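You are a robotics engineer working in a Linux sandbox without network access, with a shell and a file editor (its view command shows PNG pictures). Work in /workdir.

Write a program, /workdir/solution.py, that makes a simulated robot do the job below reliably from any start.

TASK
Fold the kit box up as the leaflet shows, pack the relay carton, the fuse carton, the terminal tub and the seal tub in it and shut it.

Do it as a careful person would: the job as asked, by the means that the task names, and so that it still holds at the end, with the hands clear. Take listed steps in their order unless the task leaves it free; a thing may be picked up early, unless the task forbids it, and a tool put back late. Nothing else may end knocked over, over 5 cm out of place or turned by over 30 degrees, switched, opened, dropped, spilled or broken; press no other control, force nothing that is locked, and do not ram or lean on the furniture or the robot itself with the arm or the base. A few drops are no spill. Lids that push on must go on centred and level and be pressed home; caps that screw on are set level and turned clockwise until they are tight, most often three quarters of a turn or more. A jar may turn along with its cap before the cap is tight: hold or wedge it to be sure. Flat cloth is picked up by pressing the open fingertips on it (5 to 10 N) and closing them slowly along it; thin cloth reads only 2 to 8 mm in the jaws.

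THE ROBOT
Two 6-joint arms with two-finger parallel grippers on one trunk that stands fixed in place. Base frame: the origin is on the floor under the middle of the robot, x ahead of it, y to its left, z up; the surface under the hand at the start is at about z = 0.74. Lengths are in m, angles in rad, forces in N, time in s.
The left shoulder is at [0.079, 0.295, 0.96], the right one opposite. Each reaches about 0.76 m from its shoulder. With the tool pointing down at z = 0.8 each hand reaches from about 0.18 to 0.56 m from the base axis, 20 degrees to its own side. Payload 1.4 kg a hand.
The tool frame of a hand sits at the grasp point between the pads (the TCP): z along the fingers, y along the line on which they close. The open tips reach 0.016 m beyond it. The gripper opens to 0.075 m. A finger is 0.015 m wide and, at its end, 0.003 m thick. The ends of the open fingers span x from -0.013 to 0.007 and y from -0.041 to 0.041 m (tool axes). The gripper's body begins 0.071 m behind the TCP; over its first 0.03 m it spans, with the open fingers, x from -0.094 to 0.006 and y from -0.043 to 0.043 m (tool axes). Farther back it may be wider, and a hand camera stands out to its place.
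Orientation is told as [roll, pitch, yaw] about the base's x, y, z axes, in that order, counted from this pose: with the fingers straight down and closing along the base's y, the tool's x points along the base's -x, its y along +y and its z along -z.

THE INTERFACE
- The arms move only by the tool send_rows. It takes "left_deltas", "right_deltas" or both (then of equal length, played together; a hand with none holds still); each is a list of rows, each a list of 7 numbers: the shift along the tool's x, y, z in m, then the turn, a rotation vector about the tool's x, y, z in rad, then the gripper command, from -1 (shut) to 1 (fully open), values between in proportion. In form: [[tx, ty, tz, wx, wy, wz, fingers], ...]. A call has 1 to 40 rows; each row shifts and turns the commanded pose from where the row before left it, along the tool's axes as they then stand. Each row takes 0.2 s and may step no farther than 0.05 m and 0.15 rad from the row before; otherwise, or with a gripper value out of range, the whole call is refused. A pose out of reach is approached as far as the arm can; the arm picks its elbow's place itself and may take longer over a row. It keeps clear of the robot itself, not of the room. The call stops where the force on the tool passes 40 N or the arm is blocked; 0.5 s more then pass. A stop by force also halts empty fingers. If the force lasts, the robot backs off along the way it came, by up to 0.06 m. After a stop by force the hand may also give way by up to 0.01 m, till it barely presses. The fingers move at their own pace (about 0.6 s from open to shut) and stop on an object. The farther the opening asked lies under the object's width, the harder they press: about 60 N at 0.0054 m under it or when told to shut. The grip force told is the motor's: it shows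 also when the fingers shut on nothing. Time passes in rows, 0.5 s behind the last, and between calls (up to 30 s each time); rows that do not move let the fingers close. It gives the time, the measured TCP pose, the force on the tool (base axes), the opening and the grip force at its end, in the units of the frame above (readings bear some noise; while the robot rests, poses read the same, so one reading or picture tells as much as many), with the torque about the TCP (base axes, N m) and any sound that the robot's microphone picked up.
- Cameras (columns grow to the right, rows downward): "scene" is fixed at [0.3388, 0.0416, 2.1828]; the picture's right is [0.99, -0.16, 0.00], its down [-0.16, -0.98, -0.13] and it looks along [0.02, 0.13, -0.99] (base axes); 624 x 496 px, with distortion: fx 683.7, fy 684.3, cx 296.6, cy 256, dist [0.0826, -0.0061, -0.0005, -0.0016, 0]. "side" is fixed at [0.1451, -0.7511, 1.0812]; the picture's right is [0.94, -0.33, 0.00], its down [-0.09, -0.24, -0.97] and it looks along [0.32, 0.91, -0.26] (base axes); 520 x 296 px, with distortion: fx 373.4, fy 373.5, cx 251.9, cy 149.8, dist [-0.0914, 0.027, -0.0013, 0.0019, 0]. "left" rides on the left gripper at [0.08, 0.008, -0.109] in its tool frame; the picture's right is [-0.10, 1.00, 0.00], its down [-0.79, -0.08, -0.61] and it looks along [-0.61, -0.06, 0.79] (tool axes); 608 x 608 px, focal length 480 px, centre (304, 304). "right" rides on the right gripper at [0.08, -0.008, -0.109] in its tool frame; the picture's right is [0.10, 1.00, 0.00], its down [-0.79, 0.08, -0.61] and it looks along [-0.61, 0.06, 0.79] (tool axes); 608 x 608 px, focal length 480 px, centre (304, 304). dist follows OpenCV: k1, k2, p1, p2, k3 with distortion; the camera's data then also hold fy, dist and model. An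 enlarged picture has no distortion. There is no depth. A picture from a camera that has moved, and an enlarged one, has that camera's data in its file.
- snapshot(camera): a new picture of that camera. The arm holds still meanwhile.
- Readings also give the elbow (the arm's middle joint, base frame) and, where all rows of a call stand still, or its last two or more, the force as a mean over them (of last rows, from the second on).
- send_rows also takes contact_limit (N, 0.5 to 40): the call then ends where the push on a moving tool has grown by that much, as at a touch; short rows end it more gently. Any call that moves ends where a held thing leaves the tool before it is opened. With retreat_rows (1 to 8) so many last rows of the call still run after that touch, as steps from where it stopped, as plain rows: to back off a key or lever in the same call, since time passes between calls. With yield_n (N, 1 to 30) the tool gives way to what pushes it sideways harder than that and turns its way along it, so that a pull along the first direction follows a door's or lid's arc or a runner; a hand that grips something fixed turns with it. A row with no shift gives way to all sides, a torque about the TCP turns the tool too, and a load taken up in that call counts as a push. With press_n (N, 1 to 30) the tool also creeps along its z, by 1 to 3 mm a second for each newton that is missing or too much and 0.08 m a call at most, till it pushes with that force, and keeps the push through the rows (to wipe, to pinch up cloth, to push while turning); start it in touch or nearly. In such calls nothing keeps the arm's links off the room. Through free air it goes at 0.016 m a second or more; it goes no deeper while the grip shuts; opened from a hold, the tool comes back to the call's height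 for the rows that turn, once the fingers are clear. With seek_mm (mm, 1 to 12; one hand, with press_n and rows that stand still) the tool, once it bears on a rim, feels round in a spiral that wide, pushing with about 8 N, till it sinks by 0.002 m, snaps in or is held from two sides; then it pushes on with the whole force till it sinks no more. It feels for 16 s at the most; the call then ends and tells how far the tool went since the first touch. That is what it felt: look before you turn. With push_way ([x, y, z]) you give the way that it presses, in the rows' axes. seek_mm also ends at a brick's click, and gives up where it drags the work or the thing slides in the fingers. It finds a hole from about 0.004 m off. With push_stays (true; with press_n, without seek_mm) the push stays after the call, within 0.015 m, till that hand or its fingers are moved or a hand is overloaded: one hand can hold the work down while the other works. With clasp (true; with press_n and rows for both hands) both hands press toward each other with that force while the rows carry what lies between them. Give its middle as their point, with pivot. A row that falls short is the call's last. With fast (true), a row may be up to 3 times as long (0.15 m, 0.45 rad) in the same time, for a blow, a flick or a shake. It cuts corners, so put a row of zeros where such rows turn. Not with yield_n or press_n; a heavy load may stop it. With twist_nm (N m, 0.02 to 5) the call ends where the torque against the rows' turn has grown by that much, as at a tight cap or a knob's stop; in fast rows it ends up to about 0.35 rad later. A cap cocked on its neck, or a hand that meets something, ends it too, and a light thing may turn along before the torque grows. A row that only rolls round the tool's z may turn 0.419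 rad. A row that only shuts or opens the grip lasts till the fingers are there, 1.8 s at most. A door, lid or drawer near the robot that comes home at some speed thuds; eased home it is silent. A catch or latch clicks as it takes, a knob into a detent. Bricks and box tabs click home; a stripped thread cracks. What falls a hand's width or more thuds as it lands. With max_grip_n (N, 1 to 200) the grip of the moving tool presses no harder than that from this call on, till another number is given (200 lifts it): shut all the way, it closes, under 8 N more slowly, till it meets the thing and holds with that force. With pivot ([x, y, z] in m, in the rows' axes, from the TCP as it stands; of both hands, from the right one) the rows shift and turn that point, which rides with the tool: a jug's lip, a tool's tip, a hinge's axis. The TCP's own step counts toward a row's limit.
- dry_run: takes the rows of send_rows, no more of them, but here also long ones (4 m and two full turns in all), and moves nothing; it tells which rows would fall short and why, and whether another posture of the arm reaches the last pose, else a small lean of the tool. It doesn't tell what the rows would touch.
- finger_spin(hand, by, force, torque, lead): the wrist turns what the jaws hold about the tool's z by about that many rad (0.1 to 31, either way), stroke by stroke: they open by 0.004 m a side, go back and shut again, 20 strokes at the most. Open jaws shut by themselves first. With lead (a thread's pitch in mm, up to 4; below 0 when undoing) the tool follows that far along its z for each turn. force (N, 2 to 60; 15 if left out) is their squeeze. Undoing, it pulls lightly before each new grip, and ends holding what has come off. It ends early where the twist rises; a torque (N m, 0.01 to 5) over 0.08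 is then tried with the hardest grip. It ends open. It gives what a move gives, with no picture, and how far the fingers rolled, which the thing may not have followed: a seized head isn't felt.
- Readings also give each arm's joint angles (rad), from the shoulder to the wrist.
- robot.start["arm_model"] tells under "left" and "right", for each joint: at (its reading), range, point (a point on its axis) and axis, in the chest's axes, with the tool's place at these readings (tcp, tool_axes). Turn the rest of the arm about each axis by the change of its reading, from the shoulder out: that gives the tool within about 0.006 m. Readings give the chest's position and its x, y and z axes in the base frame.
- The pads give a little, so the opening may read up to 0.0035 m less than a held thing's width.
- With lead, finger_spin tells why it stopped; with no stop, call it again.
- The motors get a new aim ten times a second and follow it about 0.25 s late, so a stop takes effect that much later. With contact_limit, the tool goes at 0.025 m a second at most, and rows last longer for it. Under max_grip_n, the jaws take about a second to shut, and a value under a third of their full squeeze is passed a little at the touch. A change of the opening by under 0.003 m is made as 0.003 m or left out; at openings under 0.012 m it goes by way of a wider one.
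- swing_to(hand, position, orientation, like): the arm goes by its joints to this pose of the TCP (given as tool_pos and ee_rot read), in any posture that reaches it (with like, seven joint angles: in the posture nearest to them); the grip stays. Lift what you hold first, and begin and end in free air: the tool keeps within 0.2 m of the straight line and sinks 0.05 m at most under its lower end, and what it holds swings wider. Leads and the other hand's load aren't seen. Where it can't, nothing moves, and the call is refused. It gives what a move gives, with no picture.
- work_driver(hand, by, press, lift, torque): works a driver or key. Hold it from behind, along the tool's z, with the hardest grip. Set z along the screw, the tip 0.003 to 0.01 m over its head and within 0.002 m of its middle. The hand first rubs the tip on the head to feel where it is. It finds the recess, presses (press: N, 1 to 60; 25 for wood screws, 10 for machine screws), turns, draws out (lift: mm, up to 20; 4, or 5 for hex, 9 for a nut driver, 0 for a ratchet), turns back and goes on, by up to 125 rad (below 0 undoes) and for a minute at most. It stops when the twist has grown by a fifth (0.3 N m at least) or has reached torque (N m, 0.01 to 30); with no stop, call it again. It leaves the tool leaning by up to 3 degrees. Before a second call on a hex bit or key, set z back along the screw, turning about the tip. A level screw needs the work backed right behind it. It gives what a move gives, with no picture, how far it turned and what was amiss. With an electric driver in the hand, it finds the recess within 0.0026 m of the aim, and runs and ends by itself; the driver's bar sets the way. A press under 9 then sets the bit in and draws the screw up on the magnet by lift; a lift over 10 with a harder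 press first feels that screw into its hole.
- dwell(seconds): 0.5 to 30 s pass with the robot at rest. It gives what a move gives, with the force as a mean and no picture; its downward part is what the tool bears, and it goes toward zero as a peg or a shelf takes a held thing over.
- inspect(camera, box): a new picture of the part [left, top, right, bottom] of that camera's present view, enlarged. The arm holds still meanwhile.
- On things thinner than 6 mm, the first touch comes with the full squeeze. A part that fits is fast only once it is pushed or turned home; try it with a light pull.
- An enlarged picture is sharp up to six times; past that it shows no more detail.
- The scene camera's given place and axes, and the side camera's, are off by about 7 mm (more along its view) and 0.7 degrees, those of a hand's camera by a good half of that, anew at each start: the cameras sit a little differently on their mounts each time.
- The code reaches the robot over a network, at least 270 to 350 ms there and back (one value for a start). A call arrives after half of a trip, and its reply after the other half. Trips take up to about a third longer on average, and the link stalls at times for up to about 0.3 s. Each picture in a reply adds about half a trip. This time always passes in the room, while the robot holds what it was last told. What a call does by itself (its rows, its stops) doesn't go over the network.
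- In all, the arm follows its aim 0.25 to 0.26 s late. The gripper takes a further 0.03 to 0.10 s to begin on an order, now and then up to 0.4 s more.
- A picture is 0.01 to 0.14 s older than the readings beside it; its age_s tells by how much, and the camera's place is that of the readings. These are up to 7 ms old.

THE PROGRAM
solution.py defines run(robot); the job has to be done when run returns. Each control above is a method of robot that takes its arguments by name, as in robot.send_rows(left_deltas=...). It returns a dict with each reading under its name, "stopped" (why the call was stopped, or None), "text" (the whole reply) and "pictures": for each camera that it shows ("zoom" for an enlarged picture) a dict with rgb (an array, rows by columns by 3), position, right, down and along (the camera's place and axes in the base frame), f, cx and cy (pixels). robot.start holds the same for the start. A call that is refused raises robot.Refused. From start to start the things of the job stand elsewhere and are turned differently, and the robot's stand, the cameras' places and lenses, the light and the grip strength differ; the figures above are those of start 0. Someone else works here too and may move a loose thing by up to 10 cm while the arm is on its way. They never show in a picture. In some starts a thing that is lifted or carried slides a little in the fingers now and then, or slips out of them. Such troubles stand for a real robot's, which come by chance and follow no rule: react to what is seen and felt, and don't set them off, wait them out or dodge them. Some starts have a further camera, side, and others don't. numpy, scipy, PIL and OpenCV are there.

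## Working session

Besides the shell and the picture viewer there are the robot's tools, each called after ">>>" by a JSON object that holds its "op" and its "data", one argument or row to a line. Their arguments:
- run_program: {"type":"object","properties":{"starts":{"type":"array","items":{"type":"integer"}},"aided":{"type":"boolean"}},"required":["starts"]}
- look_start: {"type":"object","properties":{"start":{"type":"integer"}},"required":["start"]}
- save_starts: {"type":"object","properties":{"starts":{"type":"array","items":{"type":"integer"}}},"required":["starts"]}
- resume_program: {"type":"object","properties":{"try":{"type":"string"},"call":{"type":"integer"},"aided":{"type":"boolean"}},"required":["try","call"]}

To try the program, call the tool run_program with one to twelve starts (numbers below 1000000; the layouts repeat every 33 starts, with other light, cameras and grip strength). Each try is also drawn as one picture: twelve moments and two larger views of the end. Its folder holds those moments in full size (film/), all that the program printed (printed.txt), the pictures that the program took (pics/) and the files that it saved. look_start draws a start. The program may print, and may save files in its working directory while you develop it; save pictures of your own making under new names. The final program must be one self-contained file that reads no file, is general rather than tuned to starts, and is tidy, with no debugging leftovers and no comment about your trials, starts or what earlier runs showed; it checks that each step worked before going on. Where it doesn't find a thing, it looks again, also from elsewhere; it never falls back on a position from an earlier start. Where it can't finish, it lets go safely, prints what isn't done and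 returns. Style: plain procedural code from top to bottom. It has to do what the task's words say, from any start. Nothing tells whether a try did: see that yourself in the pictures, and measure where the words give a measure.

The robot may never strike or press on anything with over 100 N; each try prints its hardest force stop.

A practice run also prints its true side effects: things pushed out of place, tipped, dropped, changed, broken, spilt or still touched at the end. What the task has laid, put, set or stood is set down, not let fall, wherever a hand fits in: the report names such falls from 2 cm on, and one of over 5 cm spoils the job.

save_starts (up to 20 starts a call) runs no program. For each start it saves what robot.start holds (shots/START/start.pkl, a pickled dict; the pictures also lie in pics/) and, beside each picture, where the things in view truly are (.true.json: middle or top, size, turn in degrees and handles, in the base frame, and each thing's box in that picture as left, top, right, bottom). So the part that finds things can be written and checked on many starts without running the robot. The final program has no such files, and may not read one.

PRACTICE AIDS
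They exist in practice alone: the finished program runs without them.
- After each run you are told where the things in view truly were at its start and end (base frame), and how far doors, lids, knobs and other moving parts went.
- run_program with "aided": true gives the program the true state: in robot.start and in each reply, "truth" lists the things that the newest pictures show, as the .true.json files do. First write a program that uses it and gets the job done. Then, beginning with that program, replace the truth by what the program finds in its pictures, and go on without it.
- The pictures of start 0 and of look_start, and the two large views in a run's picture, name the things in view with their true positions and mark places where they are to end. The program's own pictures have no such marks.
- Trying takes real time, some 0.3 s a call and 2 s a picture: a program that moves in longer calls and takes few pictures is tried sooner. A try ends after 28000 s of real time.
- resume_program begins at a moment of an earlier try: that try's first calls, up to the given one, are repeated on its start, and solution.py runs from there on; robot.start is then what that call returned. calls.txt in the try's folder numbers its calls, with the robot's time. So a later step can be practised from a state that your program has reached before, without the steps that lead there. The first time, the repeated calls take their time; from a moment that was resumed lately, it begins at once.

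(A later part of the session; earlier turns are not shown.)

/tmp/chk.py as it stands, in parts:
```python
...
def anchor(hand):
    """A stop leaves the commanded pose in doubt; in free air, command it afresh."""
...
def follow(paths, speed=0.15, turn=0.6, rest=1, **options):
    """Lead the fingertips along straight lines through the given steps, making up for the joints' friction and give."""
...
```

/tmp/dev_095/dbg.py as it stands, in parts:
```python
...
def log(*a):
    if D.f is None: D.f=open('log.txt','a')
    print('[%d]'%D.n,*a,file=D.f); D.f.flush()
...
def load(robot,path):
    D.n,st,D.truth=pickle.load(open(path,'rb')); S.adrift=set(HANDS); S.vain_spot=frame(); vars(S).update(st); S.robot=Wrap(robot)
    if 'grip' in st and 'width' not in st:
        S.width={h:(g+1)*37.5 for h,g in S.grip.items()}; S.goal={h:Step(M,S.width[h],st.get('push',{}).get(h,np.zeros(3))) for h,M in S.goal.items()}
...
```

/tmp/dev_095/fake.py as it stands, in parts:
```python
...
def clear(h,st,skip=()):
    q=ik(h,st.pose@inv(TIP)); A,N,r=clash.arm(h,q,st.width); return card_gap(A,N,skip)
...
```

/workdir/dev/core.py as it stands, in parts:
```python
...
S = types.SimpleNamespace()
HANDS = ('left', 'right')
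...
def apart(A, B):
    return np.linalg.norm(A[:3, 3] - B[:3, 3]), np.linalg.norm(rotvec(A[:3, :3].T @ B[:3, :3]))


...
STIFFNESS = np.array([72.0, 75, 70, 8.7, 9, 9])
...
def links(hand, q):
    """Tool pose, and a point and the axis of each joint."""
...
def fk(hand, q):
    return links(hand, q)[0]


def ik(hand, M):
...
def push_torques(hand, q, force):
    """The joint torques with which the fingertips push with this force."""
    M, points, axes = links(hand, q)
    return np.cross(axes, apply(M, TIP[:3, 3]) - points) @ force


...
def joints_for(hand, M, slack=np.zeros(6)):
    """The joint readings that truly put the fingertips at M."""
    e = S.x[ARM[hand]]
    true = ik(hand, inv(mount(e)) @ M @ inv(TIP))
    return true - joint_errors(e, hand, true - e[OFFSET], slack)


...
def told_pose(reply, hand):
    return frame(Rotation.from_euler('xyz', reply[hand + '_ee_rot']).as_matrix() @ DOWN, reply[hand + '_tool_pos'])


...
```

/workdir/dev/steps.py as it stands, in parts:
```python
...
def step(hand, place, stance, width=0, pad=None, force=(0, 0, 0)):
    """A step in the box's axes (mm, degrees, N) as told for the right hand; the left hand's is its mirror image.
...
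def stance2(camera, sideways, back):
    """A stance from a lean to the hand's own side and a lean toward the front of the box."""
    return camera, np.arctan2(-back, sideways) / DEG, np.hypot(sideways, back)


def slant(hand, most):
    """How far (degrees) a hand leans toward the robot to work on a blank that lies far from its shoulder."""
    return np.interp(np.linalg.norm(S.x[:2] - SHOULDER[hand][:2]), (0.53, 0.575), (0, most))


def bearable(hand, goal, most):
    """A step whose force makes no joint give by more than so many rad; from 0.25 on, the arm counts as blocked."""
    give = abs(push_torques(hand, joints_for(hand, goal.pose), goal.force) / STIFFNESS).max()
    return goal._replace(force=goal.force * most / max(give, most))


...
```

```bash
cd /workdir && cat > /tmp/b14.py <<'E'
import sys; sys.path.insert(0,'/workdir/dev')
import pickle,core,steps
from core import *
from steps import *
np.set_printoptions(precision=3,suppress=True,linewidth=190)
n,st,tr=pickle.load(open('runs/097_start179/ck_make_ready.pkl','rb')); vars(S).update(st)
for press in (10,12,14,16,20):
  for stance in (stance2(-90,28,slant('left',18)),stance2(-90,28,8),stance2(-90,35,18)):
    g=bearable('left',step('left',(34,0,3),stance,force=(0,0,-press)),0.205)
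    q=joints_for('left',g.pose); give=push_torques('left',q,g.force)/STIFFNESS
    print(press,g.force,q,give,np.linalg.norm(give),np.array(apart(fk('left',q),fk('left',q+give))))
E
python /tmp/b14.py; cat > /tmp/b15.py <<'E'
import sys,glob; sys.path.insert(0,'/workdir/dev')
import pickle,core
from core import *
np.set_printoptions(precision=3,suppress=True,linewidth=190)
R=[]
for f in sorted(glob.glob('runs/09[3-7]*/lag.pkl')+glob.glob('runs/088*/lag.pkl')):
    h=open(f,'rb')
    while True:
        try: k,aim,q,r=pickle.load(h)
        except EOFError: break
        for hand in HANDS:
            M=told_pose(r,hand); d,a=apart(M,aim[hand])
            if d>0.09 or a>0.25:
                lag=ik(hand,aim[hand])-ik(hand,M); R.append((d,a,abs(lag).max(),np.linalg.norm(lag),f,k,hand,lag))
for i,nm in enumerate(('dist','angle','maxlag','norm')):
    print(nm)
    for r in sorted(R,key=lambda r:-r[i])[:5]: print('  %.3f %.3f %.3f %.3f'%r[:4],*r[4:])
E
python /tmp/b15.py
```

```text
10 [  0.   0. -10.] [-0.902  0.982 -0.19  -1.408  0.114 -0.913] [ 0.     0.074  0.048  0.141 -0.051  0.026] 0.17576063300293407 [0.094 0.267]
10 [  0.   0. -10.] [-0.857  1.089 -0.423 -1.161  0.263 -0.896] [ 0.     0.074  0.046  0.103 -0.079  0.026] 0.15862001313322716 [0.084 0.232]
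10 [  0.   0. -10.] [-0.874  0.957 -0.058 -1.607  0.204 -0.922] [ 0.     0.074  0.048  0.16  -0.061  0.031] 0.1947978601505172 [0.099 0.285]
12 [  0.   0. -12.] [-0.902  0.982 -0.19  -1.408  0.114 -0.913] [ 0.     0.089  0.058  0.169 -0.061  0.031] 0.21091275960352088 [0.112 0.321]
12 [  0.   0. -12.] [-0.857  1.089 -0.423 -1.161  0.263 -0.896] [ 0.     0.089  0.055  0.124 -0.095  0.031] 0.1903440157598726 [0.1   0.279]
12 [  0.   0. -12.] [-0.874  0.957 -0.058 -1.607  0.204 -0.922] [ 0.     0.089  0.058  0.192 -0.073  0.037] 0.23375743218062064 [0.119 0.342]
14 [  0.   0. -14.] [-0.902  0.982 -0.19  -1.408  0.114 -0.913] [ 0.     0.104  0.067  0.197 -0.071  0.036] 0.24606488620410769 [0.13  0.374]
14 [  0.   0. -14.] [-0.857  1.089 -0.423 -1.161  0.263 -0.896] [ 0.     0.103  0.064  0.145 -0.111  0.036] 0.222068018386518 [0.116 0.326]
14 [  0.      0.    -12.834] [-0.874  0.957 -0.058 -1.607  0.204 -0.922] [ 0.     0.095  0.062  0.205 -0.078  0.039] 0.2499983289764934 [0.126 0.366]
16 [  0.      0.    -14.565] [-0.902  0.982 -0.19  -1.408  0.114 -0.913] [ 0.     0.108  0.07   0.205 -0.074  0.037] 0.2559973254179469 [0.135 0.389]
16 [  0.   0. -16.] [-0.857  1.089 -0.423 -1.161  0.263 -0.896] [ 0.     0.118  0.073  0.165 -0.127  0.041] 0.25379202101316345 [0.133 0.373]
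16 [  0.      0.    -12.834] [-0.874  0.957 -0.058 -1.607  0.204 -0.922] [ 0.     0.095  0.062  0.205 -0.078  0.039] 0.2499983289764934 [0.126 0.366]
20 [  0.      0.    -14.565] [-0.902  0.982 -0.19  -1.408  0.114 -0.913] [ 0.     0.108  0.07   0.205 -0.074  0.037] 0.2559973254179469 [0.135 0.389]
20 [  0.      0.    -19.855] [-0.857  1.089 -0.423 -1.161  0.263 -0.896] [ 0.     0.147  0.091  0.205 -0.158  0.051] 0.31494099257998903 [0.163 0.463]
20 [  0.      0.    -12.834] [-0.874  0.957 -0.058 -1.607  0.204 -0.922] [ 0.     0.095  0.062  0.205 -0.078  0.039] 0.24999832897649343 [0.126 0.366]
dist
  0.142 0.440 0.239 0.280 runs/093_start153/lag.pkl 353 left [ 0.003  0.121  0.075  0.239  0.019 -0.029]
  0.142 0.442 0.245 0.284 runs/088_start87/lag.pkl 408 left [ 0.006  0.117  0.075  0.245  0.017 -0.031]
  0.141 0.439 0.237 0.280 runs/093_start153/lag.pkl 354 left [ 0.004  0.123  0.074  0.237  0.028 -0.029]
  0.141 0.439 0.237 0.280 runs/093_start153/lag.pkl 355 left [ 0.004  0.123  0.074  0.237  0.028 -0.029]
  0.141 0.438 0.235 0.278 runs/093_start153/lag.pkl 356 left [ 0.004  0.123  0.075  0.235  0.028 -0.031]
angle
  0.142 0.442 0.245 0.284 runs/088_start87/lag.pkl 408 left [ 0.006  0.117  0.075  0.245  0.017 -0.031]
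  0.142 0.440 0.239 0.280 runs/093_start153/lag.pkl 353 left [ 0.003  0.121  0.075  0.239  0.019 -0.029]
  0.141 0.440 0.241 0.282 runs/088_start87/lag.pkl 410 left [ 0.006  0.118  0.074  0.241  0.03  -0.032]
  0.141 0.440 0.242 0.282 runs/088_start87/lag.pkl 411 left [ 0.006  0.118  0.074  0.242  0.03  -0.032]
  0.141 0.439 0.240 0.281 runs/088_start87/lag.pkl 412 left [ 0.006  0.118  0.075  0.24   0.032 -0.032]
maxlag
  0.128 0.423 0.251 0.280 runs/093_start133/lag.pkl 389 left [ 0.012  0.101  0.066  0.251 -0.007 -0.021]
  0.128 0.423 0.251 0.279 runs/093_start133/lag.pkl 391 left [ 0.012  0.101  0.067  0.251 -0.007 -0.021]
  0.128 0.423 0.251 0.279 runs/093_start133/lag.pkl 392 left [ 0.012  0.101  0.067  0.251 -0.007 -0.021]
  0.128 0.423 0.251 0.279 runs/093_start133/lag.pkl 390 left [ 0.012  0.1    0.067  0.251 -0.007 -0.021]
  0.128 0.423 0.251 0.279 runs/093_start133/lag.pkl 393 left [ 0.012  0.1    0.067  0.251 -0.007 -0.021]
norm
  0.096 0.234 0.218 0.290 runs/088_start66/lag.pkl 259 right [ 0.001  0.13   0.065 -0.104  0.218 -0.068]
  0.079 0.260 0.193 0.284 runs/093_start154/lag.pkl 197 left [-0.075  0.014 -0.002 -0.193  0.187 -0.054]
  0.136 0.436 0.248 0.284 runs/088_start67/lag.pkl 310 left [ 0.002  0.115  0.068  0.248  0.021 -0.032]
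  0.137 0.436 0.248 0.284 runs/088_start67/lag.pkl 309 left [ 0.002  0.115  0.068  0.248  0.021 -0.032]
  0.137 0.436 0.248 0.284 runs/088_start67/lag.pkl 308 left [ 0.002  0.115  0.068  0.248  0.022 -0.03 ]
```

```bash
cd /workdir && grep -h "STOPPED" runs/*/log.txt | grep -v "left the tool" | sed -E 's/^\[[0-9]+\] //; s/row [0-9]+/row N/; s/[0-9.]+ N/X N/g' | cut -c1-150 | sort | uniq -c | sort -rn | head -20; grep -B2 "blocked" runs/0[6-9]*/log.txt | grep -v "^--" | cut -c1-170 | tail -60
```

```text
     29 STOPPED stopped in row N (left hand): the arm was blocked (hand on something outside); the commanded pose is now the measured one
      7 STOPPED stopped in row N (right hand): the arm was blocked (hand on something outside); the commanded pose is now the measured one
      7 STOPPED stopped in row N (left hand): the force on the tool passed its limit at X N (the readings are from after the stop); the commanded pose is now 
      4 STOPPED stopped in row N (right hand): the force on the tool passed its limit at X N (the readings are from after the stop); the commanded pose is now
      1 STOPPED stopped in row N (right hand): the force on the tool changed by as much as was asked; the commanded pose now lies on the row's line, as far al
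      1 STOPPED stopped in row N (right hand): the arm was blocked; the commanded pose is now the measured one
      1 STOPPED stopped (left hand): the force on the tool passed its limit at X N (the readings are from after the stop); the commanded pose is now the measu
runs/074_start1/log.txt-[183] run L[-100.9   -2.3    3.1] e[10.2 -2.3  1.2] F[-21  -6   4] w37 |  (383 -127 741 y-102 t0)
runs/074_start1/log.txt-[183] lag 118
runs/074_start1/log.txt:[184] STOPPED stopped in row 1 (left hand): the arm was blocked (hand on something outside); the commanded pose is now the measured one
runs/074_start1/log.txt-[205] run L[-103.6   -2.1    2.5] e[ 7.5 -2.1  0.6] F[-15  -4   5] w37 |  (382 -127 741 y-102 t0)
runs/074_start1/log.txt-[205] lag 76
runs/074_start1/log.txt:[206] STOPPED stopped in row 10 (left hand): the arm was blocked (hand on something outside); the commanded pose is now the measured one
runs/076_start53/log.txt-[161] carry_blank L[-120.3   45.2    4.5] e[-1.7  0.2  1.1] F[-2  4  6] w36 R[124.1  44.2   4.2] e[ 5.4 -0.8  0.7] F[3 0 7] w36 |  (388 148 742 y
runs/076_start53/log.txt-[162] carry_blank L[-112.    44.6    5. ] e[-0.3 -0.4  1.6] F[-11   3   2] w37 R[106.8  47.2   6.1] e[-4.8  2.2  2.7] F[14  1  4] w36 |  (391 151
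runs/076_start53/log.txt:[163] STOPPED stopped in row 4 (right hand): the arm was blocked (hand on something outside); the commanded pose is now the measured one
runs/076_start53/log.txt-[263] carry_blank L[-117.8   44.9    4.1] e[ 0.9 -0.1  0.7] F[0 1 8] w36 R[125.7  43.3   3.9] e[ 7.  -1.7  0.5] F[ 4 -1  9] w36 | rbe=1 (352 106 
runs/076_start53/log.txt-[264] carry_blank L[-111.2   43.9    5.3] e[ 0.4 -1.1  1.8] F[-9  1  2] w37 R[107.2  48.6   5.6] e[-4.4  3.6  2.2] F[9 0 5] w36 | rbe=1 (354 108 
runs/076_start53/log.txt:[265] STOPPED stopped in row 4 (right hand): the arm was blocked (hand on something outside); the commanded pose is now the measured one
runs/076_start53/log.txt-[292] carry_blank L[-120.2   44.7    4. ] e[-1.6 -0.3  0.6] F[-2  0  8] w36 R[125.3  44.8   3.4] e[ 6.7 -0.2 -0.1] F[4 0 8] w36 | rbe=1 (354 107 
runs/076_start53/log.txt-[293] carry_blank L[-96.7  44.5   6. ] e[14.9 -0.5  2.5] F[-7  3  3] w36 R[122.7  46.6   4. ] e[11.1  1.6  0.6] F[12  2 10] w36 | rbe=1 (347 96 7
runs/076_start53/log.txt:[294] STOPPED stopped in row 4 (right hand): the arm was blocked (hand on something outside); the commanded pose is now the measured one
runs/076_start53/log.txt-[321] carry_blank L[-120.4   45.3    4.3] e[-1.8  0.3  0.8] F[-3  1  8] w36 R[127.1  43.4   3.5] e[ 8.5 -1.6  0.1] F[4 0 8] w36 | rbe=1 (353 103 
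runs/076_start53/log.txt-[322] carry_blank L[-108.8   44.8    5. ] e[ 2.8 -0.2  1.5] F[-10   3   3] w36 R[109.5  48.    5. ] e[-2.1  3.   1.6] F[12  0  7] w36 | rbe=1 (35
runs/076_start53/log.txt:[323] STOPPED stopped in row 4 (right hand): the arm was blocked (hand on something outside); the commanded pose is now the measured one
runs/084_start51/log.txt-[108] carry_blank L[114.7  47.4   6.7] e[-0.9  1.6  0.6] F[1 0 8] w36 R[-114.6   43.2    4. ] e[ 1.  -1.8  0.6] F[ 1 -3  8] w36 |  (511 -34 741 y
runs/084_start51/log.txt-[109] carry_blank L[110.4  46.7   7.8] e[-3.3  0.9  1.7] F[9 1 6] w37 R[-106.6   42.1    4.7] e[ 7.  -2.9  1.3] F[-10   4   4] w36 |  (513 -31 74
runs/084_start51/log.txt:[110] STOPPED stopped in row 22 (right hand): the arm was blocked (hand on something outside); the commanded pose is now the measured one
runs/096_start179/log.txt-[216] hold_floor L[-34.4   2.   18.9] e[-0.4  2.   0.9] F[0 0 1] w0 |  (375 -212 742 y-93 t0)
runs/096_start179/log.txt-[217] look left True fit 0.86 n348 r6 c0 [ 0.2  0.7 -0.3] box [ 367.8 -212.3] -92.8 (375 -212 742 y-93 t0) 
runs/096_start179/log.txt:[218] STOPPED stopped in row 9 (left hand): the arm was blocked (hand on something outside); the commanded pose is now the measured one
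runs/096_start179/log.txt-[232] hold_floor L[-32.2  -3.9  17.1] e[ 1.8 -3.9 -0.9] F[0 0 2] w0 |  (374 -210 742 y-93 t0)
runs/096_start179/log.txt-[233] look left True fit 0.88 n370 r6 c0 [-1.5  2.1 -0.1] box [ 366.6 -210.6] -92.9 (374 -210 742 y-93 t0) 
runs/096_start179/log.txt:[234] STOPPED stopped in row 9 (left hand): the arm was blocked (hand on something outside); the commanded pose is now the measured one
runs/096_start179/log.txt-[248] hold_floor L[-34.5  -0.1  20. ] e[-0.5 -0.1  2. ] F[0 0 1] w0 |  (372 -208 741 y-93 t0)
runs/096_start179/log.txt-[249] look left True fit 0.89 n365 r6 c0 [ 0.3 -0.2 -0. ] box [ 365.  -208.9] -93.0 (372 -208 741 y-93 t0) 
runs/096_start179/log.txt:[250] STOPPED stopped in row 9 (left hand): the arm was blocked (hand on something outside); the commanded pose is now the measured one
runs/096_start278/log.txt-[149] carry_blank L[-112.8  -85.5    5.8] e[ 0.7 -0.1  1. ] F[0 1 8] w36 R[118.2  23.2   3. ] e[ 2.6 -1.8 -0.5] F[-1 -1  9] w36 |  (373 -178 742
runs/096_start278/log.txt-[150] carry_blank L[-110.1  -84.6    7.3] e[1.4 0.8 2.4] F[-9 -7  5] w36 R[107.8  19.    4.7] e[-5.8 -6.   1.2] F[ 6 -1  4] w36 |  (373 -176 742
runs/096_start278/log.txt:[151] STOPPED stopped in row 8 (left hand): the arm was blocked (hand on something outside); the commanded pose is now the measured one
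runs/096_start278/log.txt-[206] hold_floor L[-33.8   1.1  20.4] e[0.2 1.1 2.4] F[3 2 1] w0 | lfe=1 (366 -203 742 y-93 t0)
runs/096_start278/log.txt-[207] look left True fit 0.87 n353 r6 c0 [-0.6  0.2 -0.7] box [ 365.7 -212.1] -93.7 (366 -203 742 y-93 t0) 
runs/096_start278/log.txt:[208] STOPPED stopped in row 9 (left hand): the arm was blocked (hand on something outside); the commanded pose is now the measured one
runs/096_start278/log.txt-[222] hold_floor L[-35.9  -1.5  16.1] e[-1.9 -1.5 -1.9] F[-2 -1  2] w0 | lfe=1 (365 -200 741 y-94 t0)
runs/096_start278/log.txt-[223] look left True fit 0.87 n363 r6 c0 [-0.   0.6  0.2] box [ 364.8 -209.8] -93.9 (365 -200 741 y-94 t0) 
runs/096_start278/log.txt:[224] STOPPED stopped in row 9 (left hand): the arm was blocked (hand on something outside); the commanded pose is now the measured one
runs/096_start278/log.txt-[238] hold_floor L[-34.1   0.3  18.9] e[-0.1  0.3  0.9] F[-1 -1  1] w0 | lfe=1 (364 -199 741 y-94 t0)
runs/096_start278/log.txt-[239] look left True fit 0.88 n355 r5 c0 [-0.2  0.4 -0.1] box [ 364.  -208.3] -93.9 (364 -199 741 y-94 t0) 
runs/096_start278/log.txt:[240] STOPPED stopped in row 9 (left hand): the arm was blocked (hand on something outside); the commanded pose is now the measured one
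runs/097_start179/log.txt-[194] hold_floor L[-35.7  -2.6  18.6] e[-1.7 -2.6  0.6] F[0 0 1] w0 |  (376 -212 742 y-93 t0)
runs/097_start179/log.txt-[195] look left True fit 0.88 n369 r6 c0 [0.5 0.9 0.5] box [ 368.6 -212.5] -93.2 (376 -212 742 y-93 t0) 
runs/097_start179/log.txt:[196] STOPPED stopped in row 7 (left hand): the arm was blocked (hand on something outside); the commanded pose is now the measured one
runs/097_start179/log.txt-[210] hold_floor L[-32.5   0.3  14.7] e[ 1.5  0.3 -3.3] F[-1  0  1] w0 |  (375 -211 742 y-93 t0)
runs/097_start179/log.txt-[211] look left True fit 0.89 n358 r6 c0 [0.  0.6 0.7] box [ 367.8 -211.7] -93.3 (375 -211 742 y-93 t0) 
runs/097_start179/log.txt:[212] STOPPED stopped in row 7 (left hand): the arm was blocked (hand on something outside); the commanded pose is now the measured one
runs/097_start179/log.txt-[226] hold_floor L[-31.8  -3.7  15.8] e[ 2.2 -3.7 -2.2] F[-3 -3  3] w0 |  (374 -210 742 y-93 t0)
runs/097_start179/log.txt-[227] look left True fit 0.88 n364 r6 c0 [-1.4  2.7  0.5] box [ 366.8 -210.7] -93.3 (374 -210 742 y-93 t0) 
runs/097_start179/log.txt:[228] STOPPED stopped in row 7 (left hand): the arm was blocked (hand on something outside); the commanded pose is now the measured one
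runs/097_start278/log.txt-[164] hold_floor L[-33.4   0.6  18.7] e[0.6 0.6 0.7] F[1 0 2] w0 |  (366 -205 742 y-93 t0)
runs/097_start278/log.txt-[165] look left True fit 0.89 n351 r6 c0 [-0.   0.9  0.2] box [ 366.6 -214.8] -93.2 (366 -205 742 y-93 t0) 
runs/097_start278/log.txt:[166] STOPPED stopped in row 7 (left hand): the arm was blocked (hand on something outside); the commanded pose is now the measured one
runs/097_start278/log.txt-[180] hold_floor L[-34.9  -0.5  17.7] e[-0.9 -0.5 -0.3] F[-1 -2  1] w0 |  (365 -205 742 y-93 t0)
runs/097_start278/log.txt-[181] look left True fit 0.89 n355 r6 c0 [0.1 0.4 0.4] box [ 366.3 -213.8] -93.3 (365 -205 742 y-93 t0) 
runs/097_start278/log.txt:[182] STOPPED stopped in row 7 (left hand): the arm was blocked (hand on something outside); the commanded pose is now the measured one
runs/097_start278/log.txt-[196] hold_floor L[-34.8  -0.2  18.1] e[-0.8 -0.2  0.1] F[0 1 1] w0 |  (365 -203 742 y-93 t0)
runs/097_start278/log.txt-[197] look left True fit 0.88 n355 r5 c0 [-0.3  0.7  0.3] box [ 365.4 -212.3] -93.3 (365 -203 742 y-93 t0) 
runs/097_start278/log.txt:[198] STOPPED stopped in row 7 (left hand): the arm was blocked (hand on something outside); the commanded pose is now the measured one
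```

View /workdir/runs/097_start179/film.png

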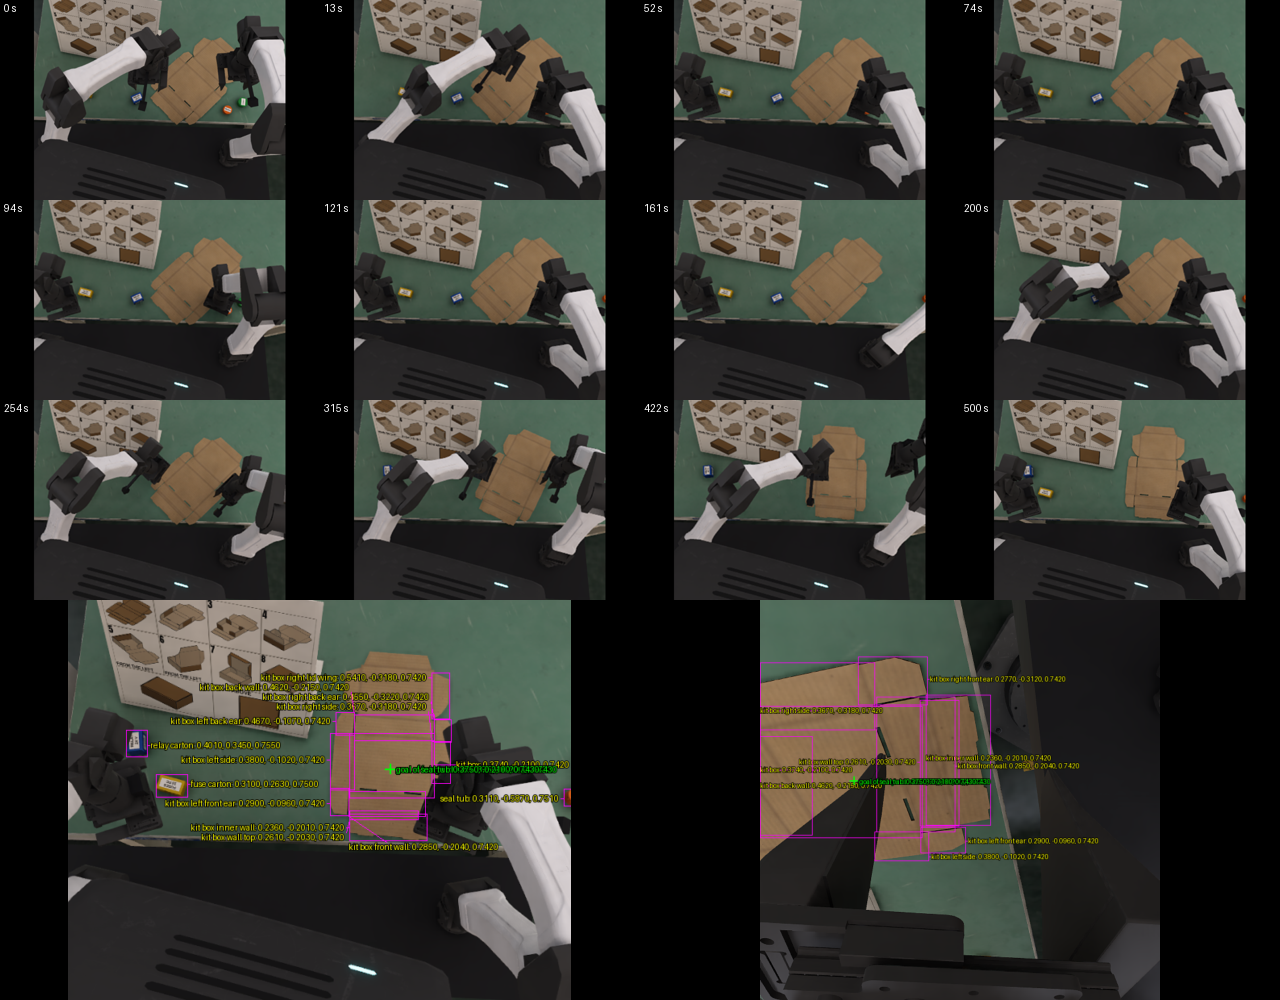

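```bash
cd /workdir && cat dev/go.py && cat > solution.py <<'E'
import sys; sys.path.insert(0,'/workdir/dev')
from go import *
import dbg, steps
from dbg import log, load
from steps import *
def run(robot):
    load(robot,'/workdir/runs/097_start179/ck_make_ready.pkl')
    np.set_printoptions(precision=3,suppress=True,linewidth=190)
    h='left'
    for stance,x in ((stance2(-90,28,18),34),(stance2(-90,28,8),34),(stance2(-90,28,0),50),(stance2(-90,20,10),50)):
        follow({h:[step(h,(x,0,85),stance),step(h,(x,0,18),stance)]})
        try:
            for f in (0,8,10,12,14,16,18,20,22):
                follow({h:[step(h,(x,0,3),stance,force=(0,0,-f))]},0.04)
                M=told_pose(S.now,h)
                log('EXP',np.array(stance),f,np.array(apart(M,S.aim[h])),ik(h,S.aim[h])-S.q[h],S.aim[h][:3,3],S.now[h+'_wrist_force'])
            follow({h:[step(h,(x,0,3),stance)]},0.04)
        except Lost:
            log('EXP LOST',f,S.now[h+'_wrist_force'],S.now['text'])
            S.goal.clear()
        follow({h:[step(h,(x,0,60),stance)]})
        anchor(h)
E
```

```text
"""development driver: stages with checkpoints"""
from dbg import *
import dbg, main, traceback, glob, subprocess
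def find_ck(robot):
    t=robot.start['clock']
    out=subprocess.run('grep -H CHECKPOINT /workdir/runs/0[6-9]*/log.txt /workdir/runs/[1-9]*/log.txt',shell=True,capture_output=True,text=True).stdout
    best=None
    for l in out.splitlines():
        w=l.split(); 
        if abs(float(w[w.index('clock')+1])-t)<4:
            p=os.path.dirname(l.split(':')[0])+'/ck_%s.pkl'%w[2]; st=pickle.load(open(p,'rb'))[1]
            if 'left_tool_pos' not in robot.start or np.allclose(st['now']['left_tool_pos'],robot.start['left_tool_pos'],atol=1e-3): best=p,w[2]
    return best
def go(robot,last=None,first=None,ck=None):
    names=[f.__name__ for _,f in main.STAGES]; k=0
    if ck: load(robot,glob.glob('/workdir/runs/'+ck)[0]); k=names.index(first)
    elif robot.start['clock']>1:
        p,name=find_ck(robot); load(robot,p); k=names.index(first or name)+(first is None); log('FROM',p)
    else: begin(Wrap(robot))
    try:
        for _,f in main.STAGES[k:names.index(last)+1 if last else 99]:
            main.carry_out(f); log('STAGE',f.__name__,status([])); save(f.__name__)
        print('done',status([]))
    except Unfinished as e: log('UNFINISHED',e); print('UNFINISHED',e); release(*HANDS); withdraw(*HANDS)
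    except Exception: log('CRASH',traceback.format_exc()); print('CRASH',traceback.format_exc()[-300:])
```

>>> {"op": "resume_program", "data": {
  "try": "097_start179",
  "call": 193,
  "aided": true
}}

```text
start 179: the program ran to its end; ended at 467 s after 42 calls; force stops 0; side effects: none; picture: runs/098_start179/film.png
truly, at the start (base frame, m): kit box middle [0.354, -0.181, 0.741], turned -135.0 degrees; relay carton middle [0.291, 0.042, 0.755], turned -63.0 degrees; kit box inside top [0.355, -0.182, 0.743], turned -135.0 degrees; fuse carton middle [0.31, 0.263, 0.75], turned 76.0 degrees; terminal tub middle [0.287, -0.4, 0.753], turned 173.0 degrees; seal tub middle [0.253, -0.337, 0.751], turned -109.0 degrees; kit box right side middle [0.278, -0.258, 0.741], turned to 0.0 degrees (shut 90.0, open 0.0); kit box right back ear middle [0.341, -0.319, 0.741], turned to 0.0 degrees (shut 90.0, open 0.0); kit box inner wall middle [0.256, -0.084, 0.741], turned to 0.0 degrees (shut 90.0, open 0.0); kit box left front ear middle [0.365, -0.04, 0.741], turned to -0.0 degrees (shut 90.0, open 0.0); kit box wall top middle [0.273, -0.101, 0.741], turned to -0.0 degrees (shut 90.0, open 0.0); kit box front wall middle [0.291, -0.119, 0.741], turned to -0.0 degrees (shut 90.0, open 0.0); kit box right front ear middle [0.214, -0.194, 0.741], turned to -0.0 degrees (shut 90.0, open 0.0); kit box right lid wing middle [0.409, -0.372, 0.741], turned to 0.0 degrees (shut 90.0, open 0.0); kit box back wall middle [0.417, -0.243, 0.741], turned to -0.0 degrees (shut 90.0, open 0.0); kit box left side middle [0.43, -0.104, 0.741], turned to 0.0 degrees (shut 90.0, open 0.0)
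truly, at the end (base frame, m): kit box middle [0.376, -0.212, 0.742], turned -93.0 degrees; relay carton middle [0.401, 0.345, 0.755], turned 9.0 degrees; kit box inside top [0.377, -0.212, 0.743], turned -93.0 degrees; fuse carton middle [0.31, 0.263, 0.75], turned 76.0 degrees; kit box left side middle [0.382, -0.104, 0.742], turned to 0.3 degrees (shut 90.0, open 0.0); kit box right side middle [0.37, -0.32, 0.742], turned to 0.4 degrees (shut 90.0, open 0.0); kit box left back ear middle [0.469, -0.109, 0.742], turned to 0.4 degrees (shut 90.0, open 0.0); kit box back wall middle [0.464, -0.217, 0.742], turned to 0.0 degrees (shut 90.0, open 0.0); kit box left front ear middle [0.292, -0.099, 0.742], turned to 0.1 degrees (shut 90.0, open 0.0); kit box front wall middle [0.288, -0.207, 0.742], turned to 0.0 degrees (shut 90.0, open 0.0); kit box wall top middle [0.263, -0.205, 0.742], turned to 0.0 degrees (shut 90.0, open 0.0); kit box right back ear middle [0.457, -0.324, 0.742], turned to 0.0 degrees (shut 90.0, open 0.0); kit box right front ear middle [0.279, -0.314, 0.742], turned to 0.1 degrees (shut 90.0, open 0.0); kit box inner wall middle [0.238, -0.204, 0.742], turned to 0.0 degrees (shut 90.0, open 0.0); kit box left lid wing middle [0.555, -0.124, 0.742], turned to 0.0 degrees (shut 90.0, open 0.0); kit box lid middle [0.547, -0.222, 0.742], turned to -0.0 degrees (shut 90.0, open 0.0)
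truly, parts that move: kit box right side turns from 90 (shut) to 0 (open) degrees: 0 at the start, -0.1 to 0.5 on the way, 0.4 at the end; kit box right back ear turns from 90 (shut) to 0 (open) degrees: 0 at the start, 0 to 0 on the way, 0 at the end; kit box inner wall turns from 90 (shut) to 0 (open) degrees: 0 at the start, 0 to 0 on the way, 0 at the end; kit box left front ear turns from 90 (shut) to 0 (open) degrees: -0 at the start, -0 to 1 on the way, 0.1 at the end; kit box wall top turns from 90 (shut) to 0 (open) degrees: -0 at the start, -0 to -0 on the way, 0 at the end; kit box front wall turns from 90 (shut) to 0 (open) degrees: -0 at the start, -0 to -0 on the way, 0 at the end; kit box right front ear turns from 90 (shut) to 0 (open) degrees: -0 at the start, -0 to 0.1 on the way, 0.1 at the end; kit box right lid wing turns from 90 (shut) to 0 (open) degrees: 0 at the start, 0 to 0 on the way, 0 at the end
```

```bash
cd /workdir && grep -A12 EXP runs/098_start179/log.txt | grep -v "^.*\] run " | cut -c1-230 | head -80
```

```text
[195] EXP [-90.    -32.735  33.287] 0 [0.013 0.019] [-0.002  0.026 -0.002 -0.007 -0.007 -0.007] [ 0.365 -0.177  0.756] [-0.8, 1.4, 2.3]
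[196] EXP [-90.    -32.735  33.287] 8 [0.078 0.204] [ 0.     0.075  0.036  0.09  -0.042  0.014] [ 0.341 -0.135  0.705] [-0.3, 1.2, 10.8]
[197] EXP [-90.    -32.735  33.287] 10 [0.094 0.26 ] [-0.001  0.089  0.039  0.127 -0.054  0.016] [ 0.334 -0.122  0.694] [-0.9, -0.3, 12.9]
[198] EXP [-90.    -32.735  33.287] 12 [0.112 0.31 ] [-0.001  0.101  0.053  0.151 -0.065  0.026] [ 0.327 -0.108  0.682] [-0.9, 0.0, 14.1]
[199] STOPPED stopped in row 2 (left hand): the arm was blocked (hand on something outside); the commanded pose is now the measured one
[199] EXP LOST 14 [0.1, 0.5, 0.2] clock: 413.8
left_tool_pos: [0.369, -0.1831, 0.7715]
left_ee_rot: [-0.581, -0.283, 0.056]
left_wrist_force: [0.1, 0.5, 0.2]
left_ft_torque: [-0.05, -0.03, -0.01]
left_gripper_width: 0.0
left_finger_force: 44.5
left_joint angles: [0.906, 0.977, 0.0, 1.379, 0.159, 1.447, 0.916]
left_elbow: [0.207, 0.1121, 1.108]
right_tool_pos: [0.3668, -0.3908, 0.837]
right_ee_rot: [0.268, -0.038, -0.101]
right_wrist_force: [0.5, -1.2, -0.7]
right_ft_torque: [0.0, 0.01, -0.01]
--
[203] EXP [-90.    -15.945  29.12 ] 0 [0.012 0.016] [ 0.003  0.026 -0.006 -0.004  0.008  0.007] [ 0.372 -0.174  0.757] [-0.7, -0.1, 1.8]
[204] EXP [-90.    -15.945  29.12 ] 8 [0.072 0.179] [ 0.005  0.073  0.038  0.063 -0.052  0.02 ] [ 0.353 -0.136  0.708] [3.2, -2.8, 8.7]
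[205] EXP [-90.    -15.945  29.12 ] 10 [0.085 0.222] [ 0.005  0.083  0.046  0.081 -0.085  0.028] [ 0.351 -0.125  0.698] [-1.2, 1.0, 10.0]
[206] EXP [-90.    -15.945  29.12 ] 12 [0.1   0.272] [ 0.005  0.104  0.035  0.118 -0.101  0.034] [ 0.345 -0.114  0.687] [-3.4, 2.5, 13.3]
[207] EXP [-90.    -15.945  29.12 ] 14 [0.106 0.303] [ 0.003  0.094  0.054  0.137 -0.116  0.037] [ 0.34  -0.107  0.686] [2.5, -3.6, 13.7]
[208] EXP [-90.    -15.945  29.12 ] 16 [0.121 0.348] [ 0.003  0.108  0.062  0.158 -0.132  0.042] [ 0.334 -0.096  0.676] [2.1, -3.6, 15.3]
[209] STOPPED stopped in row 2 (left hand): the arm was blocked (hand on something outside); the commanded pose is now the measured one
[209] EXP LOST 18 [0.0, -1.2, 1.0] clock: 429.0
left_tool_pos: [0.3711, -0.1817, 0.7707]
left_ee_rot: [-0.572, -0.115, 0.0]
left_wrist_force: [0.0, -1.2, 1.0]
left_ft_torque: [-0.07, 0.0, -0.08]
left_gripper_width: 0.0
left_finger_force: 44.7
left_joint angles: [0.857, 1.077, 0.0, 1.169, 0.38, 1.286, 0.899]
left_elbow: [0.225, 0.1091, 1.0849]
right_tool_pos: [0.3668, -0.3908, 0.837]
right_ee_rot: [0.269, -0.038, -0.101]
right_wrist_force: [0.0, -1.2, -0.5]
right_ft_torque: [0.01, 0.01, 0.01]
--
[213] EXP [-90.   0.  28.] 0 [0.011 0.018] [ 0.008  0.016  0.009 -0.007  0.012  0.009] [ 0.375 -0.157  0.757] [-2.3, 1.1, 1.5]
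[214] EXP [-90.   0.  28.] 8 [0.067 0.168] [ 0.009  0.068  0.04   0.051 -0.07   0.027] [ 0.361 -0.124  0.709] [3.9, -3.6, 10.3]
[215] EXP [-90.   0.  28.] 10 [0.084 0.225] [ 0.009  0.085  0.041  0.08  -0.107  0.032] [ 0.357 -0.111  0.697] [3.6, -4.2, 11.6]
[216] EXP [-90.   0.  28.] 12 [0.089 0.244] [ 0.007  0.085  0.05   0.08  -0.129  0.035] [ 0.356 -0.106  0.693] [-1.4, 1.7, 11.3]
[217] EXP [-90.   0.  28.] 14 [0.105 0.292] [ 0.009  0.108  0.043  0.113 -0.142  0.04 ] [ 0.349 -0.096  0.682] [1.0, -1.4, 13.9]
[218] EXP [-90.   0.  28.] 16 [0.109 0.312] [ 0.007  0.104  0.052  0.117 -0.167  0.044] [ 0.35  -0.091  0.68 ] [0.8, -2.6, 15.3]
[219] EXP [-90.   0.  28.] 18 [0.122 0.344] [ 0.01   0.115  0.069  0.12  -0.18   0.049] [ 0.345 -0.081  0.671] [-0.6, -1.1, 15.6]
[220] EXP [-90.   0.  28.] 20 [0.139 0.386] [ 0.005  0.138  0.074  0.13  -0.199  0.054] [ 0.337 -0.072  0.658] [-1.6, 0.6, 20.3]
[221] STOPPED stopped in row 2 (left hand): the arm was blocked (hand on something outside); the commanded pose is now the measured one
[221] EXP LOST 22 [0.5, 1.1, 1.5] clock: 446.5
left_tool_pos: [0.3723, -0.1656, 0.767]
left_ee_rot: [-0.546, 0.03, -0.042]
left_wrist_force: [0.5, 1.1, 1.5]
left_ft_torque: [-0.05, -0.03, -0.03]
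left_gripper_width: 0.0
left_finger_force: 44.4
left_joint angles: [0.808, 1.168, 0.0, 0.997, 0.595, 1.169, 0.853]
left_elbow: [0.241, 0.1099, 1.0639]
right_tool_pos: [0.3667, -0.3908, 0.8369]
right_ee_rot: [0.269, -0.038, -0.103]
right_wrist_force: [0.3, -0.2, -1.0]
right_ft_torque: [-0.01, 0.01, 0.01]
--
[225] EXP [-90.    -26.565  22.361] 0 [0.012 0.012] [ 0.     0.022  0.001 -0.011 -0.    -0.001] [ 0.37  -0.162  0.756] [-1.9, 1.8, 2.2]
[226] EXP [-90.    -26.565  22.361] 8 [0.067 0.161] [ 0.007  0.068  0.048  0.041 -0.039  0.011] [ 0.354 -0.125  0.712] [-2.1, 2.0, 10.6]
[227] EXP [-90.    -26.565  22.361] 10 [0.078 0.198] [ 0.008  0.077  0.052  0.059 -0.065  0.022] [ 0.352 -0.115  0.705] [-2.9, 2.8, 13.4]
[228] EXP [-90.    -26.565  22.361] 12 [0.092 0.238] [ 0.008  0.093  0.057  0.078 -0.074  0.03 ] [ 0.346 -0.106  0.695] [0.4, -1.5, 14.7]
[229] EXP [-90.    -26.565  22.361] 14 [0.106 0.281] [ 0.004  0.103  0.07   0.094 -0.09   0.03 ] [ 0.338 -0.095  0.685] [-1.6, 1.7, 16.5]
[230] EXP [-90.    -26.565  22.361] 16 [0.116 0.315] [ 0.005  0.116  0.069  0.118 -0.091  0.037] [ 0.332 -0.087  0.68 ] [-2.3, 1.2, 17.4]
[231] EXP [-90.    -26.565  22.361] 18 [0.123 0.341] [ 0.004  0.115  0.08   0.131 -0.102  0.04 ] [ 0.328 -0.081  0.678] [1.6, -0.5, 16.9]
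[232] EXP [-90.    -26.565  22.361] 20 [0.134 0.382] [ 0.002  0.132  0.074  0.158 -0.121  0.044] [ 0.323 -0.07   0.669] [0.7, -2.6, 19.2]
[233] STOPPED stopped in row 2 (left hand): the arm was blocked (hand on something outside); the commanded pose is now the measured one
[233] EXP LOST 22 [0.8, -0.7, 1.7] clock: 464.1
left_tool_pos: [0.37, -0.1667, 0.7681]
left_ee_rot: [-0.419, -0.148, 0.005]
left_wrist_force: [0.8, -0.7, 1.7]
left_ft_torque: [-0.07, -0.03, 0.04]
left_gripper_width: 0.0
left_finger_force: 44.5
left_joint angles: [0.878, 1.082, 0.0, 1.1, 0.543, 1.417, 0.885]
```

```bash
cd /workdir && grep -E "^\[(35[0-5])\]" runs/093_start153/log.txt | cut -c1-200; grep -n "hold_floor" dev/*.py | cut -c1-160; cat > /tmp/b16.py <<'E'
import sys,glob,re; sys.path.insert(0,'/workdir/dev')
import pickle,core,os
from core import *
np.set_printoptions(precision=3,suppress=True,linewidth=190)
R=[]
for f in sorted(glob.glob('runs/09[3-8]*/lag.pkl')):
    h=open(f,'rb'); prev=None
    names={int(m.group(1)):m.group(2) for m in re.finditer(r'^\[(\d+)\] (\w+) [LR]\[',open(os.path.dirname(f)+'/log.txt').read(),re.M)}
    while True:
        try: k,aim,q,r=pickle.load(h)
        except EOFError: break
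        for hand in HANDS:
            M=told_pose(r,hand); d,a=apart(M,aim[hand])
            if prev and not np.allclose(prev[hand],aim[hand]) and (d>0.09 or a>0.25):
                q=ik(hand,M); lag=ik(hand,aim[hand])-q
                _,P,_=links(hand,q); _,P2,_=links(hand,q+lag)
                R.append((d,a,abs(lag).max(),f[5:-8],k,hand,names.get(k),lag,q,aim[hand][:3,3],P2[4]-P[4]))
        prev=aim
seen={}
for r in sorted(R,key=lambda r:-r[2]):
    key=(r[5],r[6],r[3][:3]=='098')
    seen[key]=seen.get(key,0)+1
    if seen[key]<4: print('%.3f %.3f %.3f'%r[:3],*r[3:])
E
python /tmp/b16.py
```

```text
[351] raise_lid L[-89.8   4.5  68.8] e[-2.8 -0.5 -1.2] F[ 1  0 -3] w30 | lside=92 lfe=90 rbe=91 lbe=91 front=89 top=80 inner=98 back=1 lid=1 rwing=2 (354 -107 749 y-94 t5)
[352] hold_floor L[-32.7 -11.7  17.6] e[-0.7  0.3 -0.4] F[1 0 2] w0 | lside=92 rfe=90 lfe=90 rbe=91 lbe=91 front=89 top=80 inner=98 lid=1 rwing=2 (354 -107 749 y-94 t5)
[353] hold_floor L[-34.  -23.   -2.9] e[ -2.  -11.   -5.9] F[ 2  0 20] w0 | lside=92 rfe=90 lfe=90 rbe=91 lbe=91 front=89 top=80 inner=98 back=9 rwing=4 (355 -106 741 y-93 t0)
[354] raise_lid R[ 97.8  60.7 125.1] e[ 1.8 -2.2 -5.4] F[ 0  6 -1] w0 | lside=92 rfe=90 lfe=90 lbe=91 front=89 top=80 inner=98 back=91 lid=14 rwing=5 (356 -105 741 y-92 t0)
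[355] raise_lid R[ 96.9  15.5 111.8] e[ 0.9 -0.1  1. ] F[-1  3  4] w0 | rside=90 lside=92 lfe=90 lbe=91 front=89 top=80 inner=98 back=91 lid=44 rwing=9 (356 -105 741 y-92 t0)
dev/fake.py:72:    hold_floor('right',33,14,18,stance2(-45,33,-6)); prise_front('left'); roll_front('left'); lock_front('left')
dev/steps.py:51:def hold_floor(hand, x, y, press=16, stance=None, check=True):
dev/steps.py:145:    hold_floor(OTHER[hand], 34, 0, 20)
dev/steps.py:154:    hold_floor(OTHER[hand], 34, 0)
dev/steps.py:249:    hold_floor('right', 16, 8, 22, BESIDE_ROLL, False)
dev/steps.py:349:    hold_floor(OTHER[hand], 33, 14, 20, BESIDE_ROLL)
dev/steps.py:378:    hold_floor('left', 32, -12, 18, stance2(20, 26, 14), False)
dev/steps.py:402:    hold_floor('left', 34, -12, 18, stance2(20, 26, 14))
0.128 0.422 0.250 093_start133 388 left hold_floor [ 0.011  0.101  0.067  0.25  -0.01  -0.021] [-0.794  0.467  0.781 -1.828  0.175  1.019] [0.262 0.112 0.705] [-0.028  0.033 -0.044]
0.070 0.258 0.244 093_start159 291 right lock_front [ 0.003  0.091  0.048 -0.047  0.244 -0.057] [-0.029  0.525  0.503 -1.133 -0.648 -0.075] [ 0.345 -0.247  0.744] [-0.013  0.001 -0.036]
0.137 0.433 0.243 093_start133 310 left hold_floor [ 0.003  0.117  0.069  0.243  0.021 -0.029] [-1.025  0.605  0.505 -1.7    0.087  0.879] [0.244 0.027 0.694] [-0.022  0.038 -0.057]
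0.073 0.257 0.242 095_start235 290 right lock_front [ 0.001  0.096  0.051 -0.05   0.242 -0.056] [ 0.08   0.571  0.417 -1.09  -0.629  0.019] [ 0.352 -0.215  0.742] [-0.014 -0.001 -0.04 ]
0.073 0.260 0.242 093_start162 292 right lock_front [ 0.007  0.093  0.054 -0.043  0.242 -0.051] [ 0.116  0.572  0.427 -1.117 -0.602  0.1  ] [ 0.348 -0.203  0.74 ] [-0.015  0.001 -0.04 ]
0.128 0.418 0.239 093_start133 336 left hold_floor [ 0.001  0.108  0.065  0.239 -0.001 -0.03 ] [-0.795  0.483  0.736 -1.785  0.167  1.029] [0.265 0.104 0.704] [-0.029  0.03  -0.046]
0.139 0.386 0.199 098_start179 220 left run [ 0.005  0.138  0.074  0.13  -0.199  0.054] [-0.809  1.169 -0.563 -0.97   0.368 -0.846] [ 0.337 -0.072  0.658] [-0.024  0.029 -0.087]
0.068 0.260 0.199 093_start133 147 right prise_side [ 0.054  0.018 -0.031 -0.153 -0.199  0.057] [ 0.246  0.584  0.451 -1.147 -0.084  0.403] [ 0.397 -0.128  0.769] [0.012 0.023 0.002]
0.069 0.253 0.197 093_start164 175 right prise_side [ 0.054  0.026 -0.042 -0.151 -0.197  0.058] [ 0.251  0.689  0.277 -0.98  -0.141  0.367] [ 0.406 -0.115  0.766] [ 0.014  0.026 -0.   ]
0.078 0.265 0.195 093_start162 164 left prise_side [-0.07   0.016 -0.013 -0.195  0.184 -0.053] [-0.657  1.095 -0.518 -0.611  0.118 -0.452] [ 0.393 -0.09   0.764] [-0.011 -0.037 -0.003]
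0.102 0.237 0.194 096_start231 251 right hold_floor [-0.003  0.148  0.06  -0.056  0.194 -0.049] [ 0.388  1.018 -0.287 -0.828 -0.552 -0.237] [ 0.414 -0.107  0.67 ] [-0.02  -0.01  -0.078]
0.078 0.256 0.193 093_start159 171 left prise_side [-0.073  0.02  -0.02  -0.164  0.193 -0.058] [-0.698  1.108 -0.553 -0.637  0.086 -0.441] [ 0.384 -0.107  0.764] [-0.014 -0.037 -0.003]
0.092 0.242 0.193 096_start231 176 right hold_floor [ 0.002  0.13   0.055 -0.031  0.193 -0.032] [ 0.344  0.931 -0.083 -0.974 -0.431  0.489] [ 0.399 -0.116  0.679] [-0.022 -0.007 -0.065]
0.079 0.260 0.193 093_start154 197 left prise_side [-0.075  0.014 -0.002 -0.193  0.187 -0.054] [-0.715  1.191 -0.721 -0.522  0.123 -0.411] [ 0.38  -0.122  0.764] [-0.017 -0.038 -0.005]
0.072 0.251 0.192 097_start231 136 right prise_side [ 0.066  0.016 -0.013 -0.171 -0.192  0.056] [ 0.329  0.932 -0.182 -0.717 -0.115  0.449] [ 0.445 -0.063  0.761] [ 0.003  0.033 -0.003]
0.103 0.252 0.186 097_start250 234 right hold_floor [-0.004  0.146  0.059 -0.017  0.186 -0.051] [ 0.426  0.983 -0.216 -0.923 -0.553 -0.282] [ 0.404 -0.095  0.671] [-0.022 -0.012 -0.076]
0.122 0.344 0.180 098_start179 219 left run [ 0.01   0.115  0.069  0.12  -0.18   0.049] [-0.808  1.161 -0.548 -0.985  0.369 -0.846] [ 0.345 -0.081  0.671] [-0.019  0.027 -0.075]
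0.091 0.204 0.178 097_start231 250 right work [ 0.007  0.126  0.069 -0.087  0.178 -0.054] [ 0.35   1.043 -0.333 -0.768 -0.561 -0.278] [ 0.426 -0.112  0.677] [-0.019 -0.004 -0.071]
0.092 0.216 0.170 097_start250 258 right work [ 0.003  0.125  0.069 -0.047  0.17  -0.048] [ 0.384  0.998 -0.249 -0.865 -0.563 -0.351] [ 0.415 -0.104  0.678] [-0.021 -0.007 -0.069]
0.091 0.201 0.170 097_start256 239 right work [ 0.008  0.132  0.06  -0.074  0.17  -0.047] [ 0.355  1.064 -0.387 -0.736 -0.573 -0.393] [ 0.432 -0.107  0.677] [-0.019 -0.003 -0.073]
0.109 0.312 0.167 098_start179 218 left run [ 0.007  0.104  0.052  0.117 -0.167  0.044] [-0.805  1.157 -0.54  -0.995  0.377 -0.846] [ 0.35  -0.091  0.68 ] [-0.016  0.022 -0.066]
```

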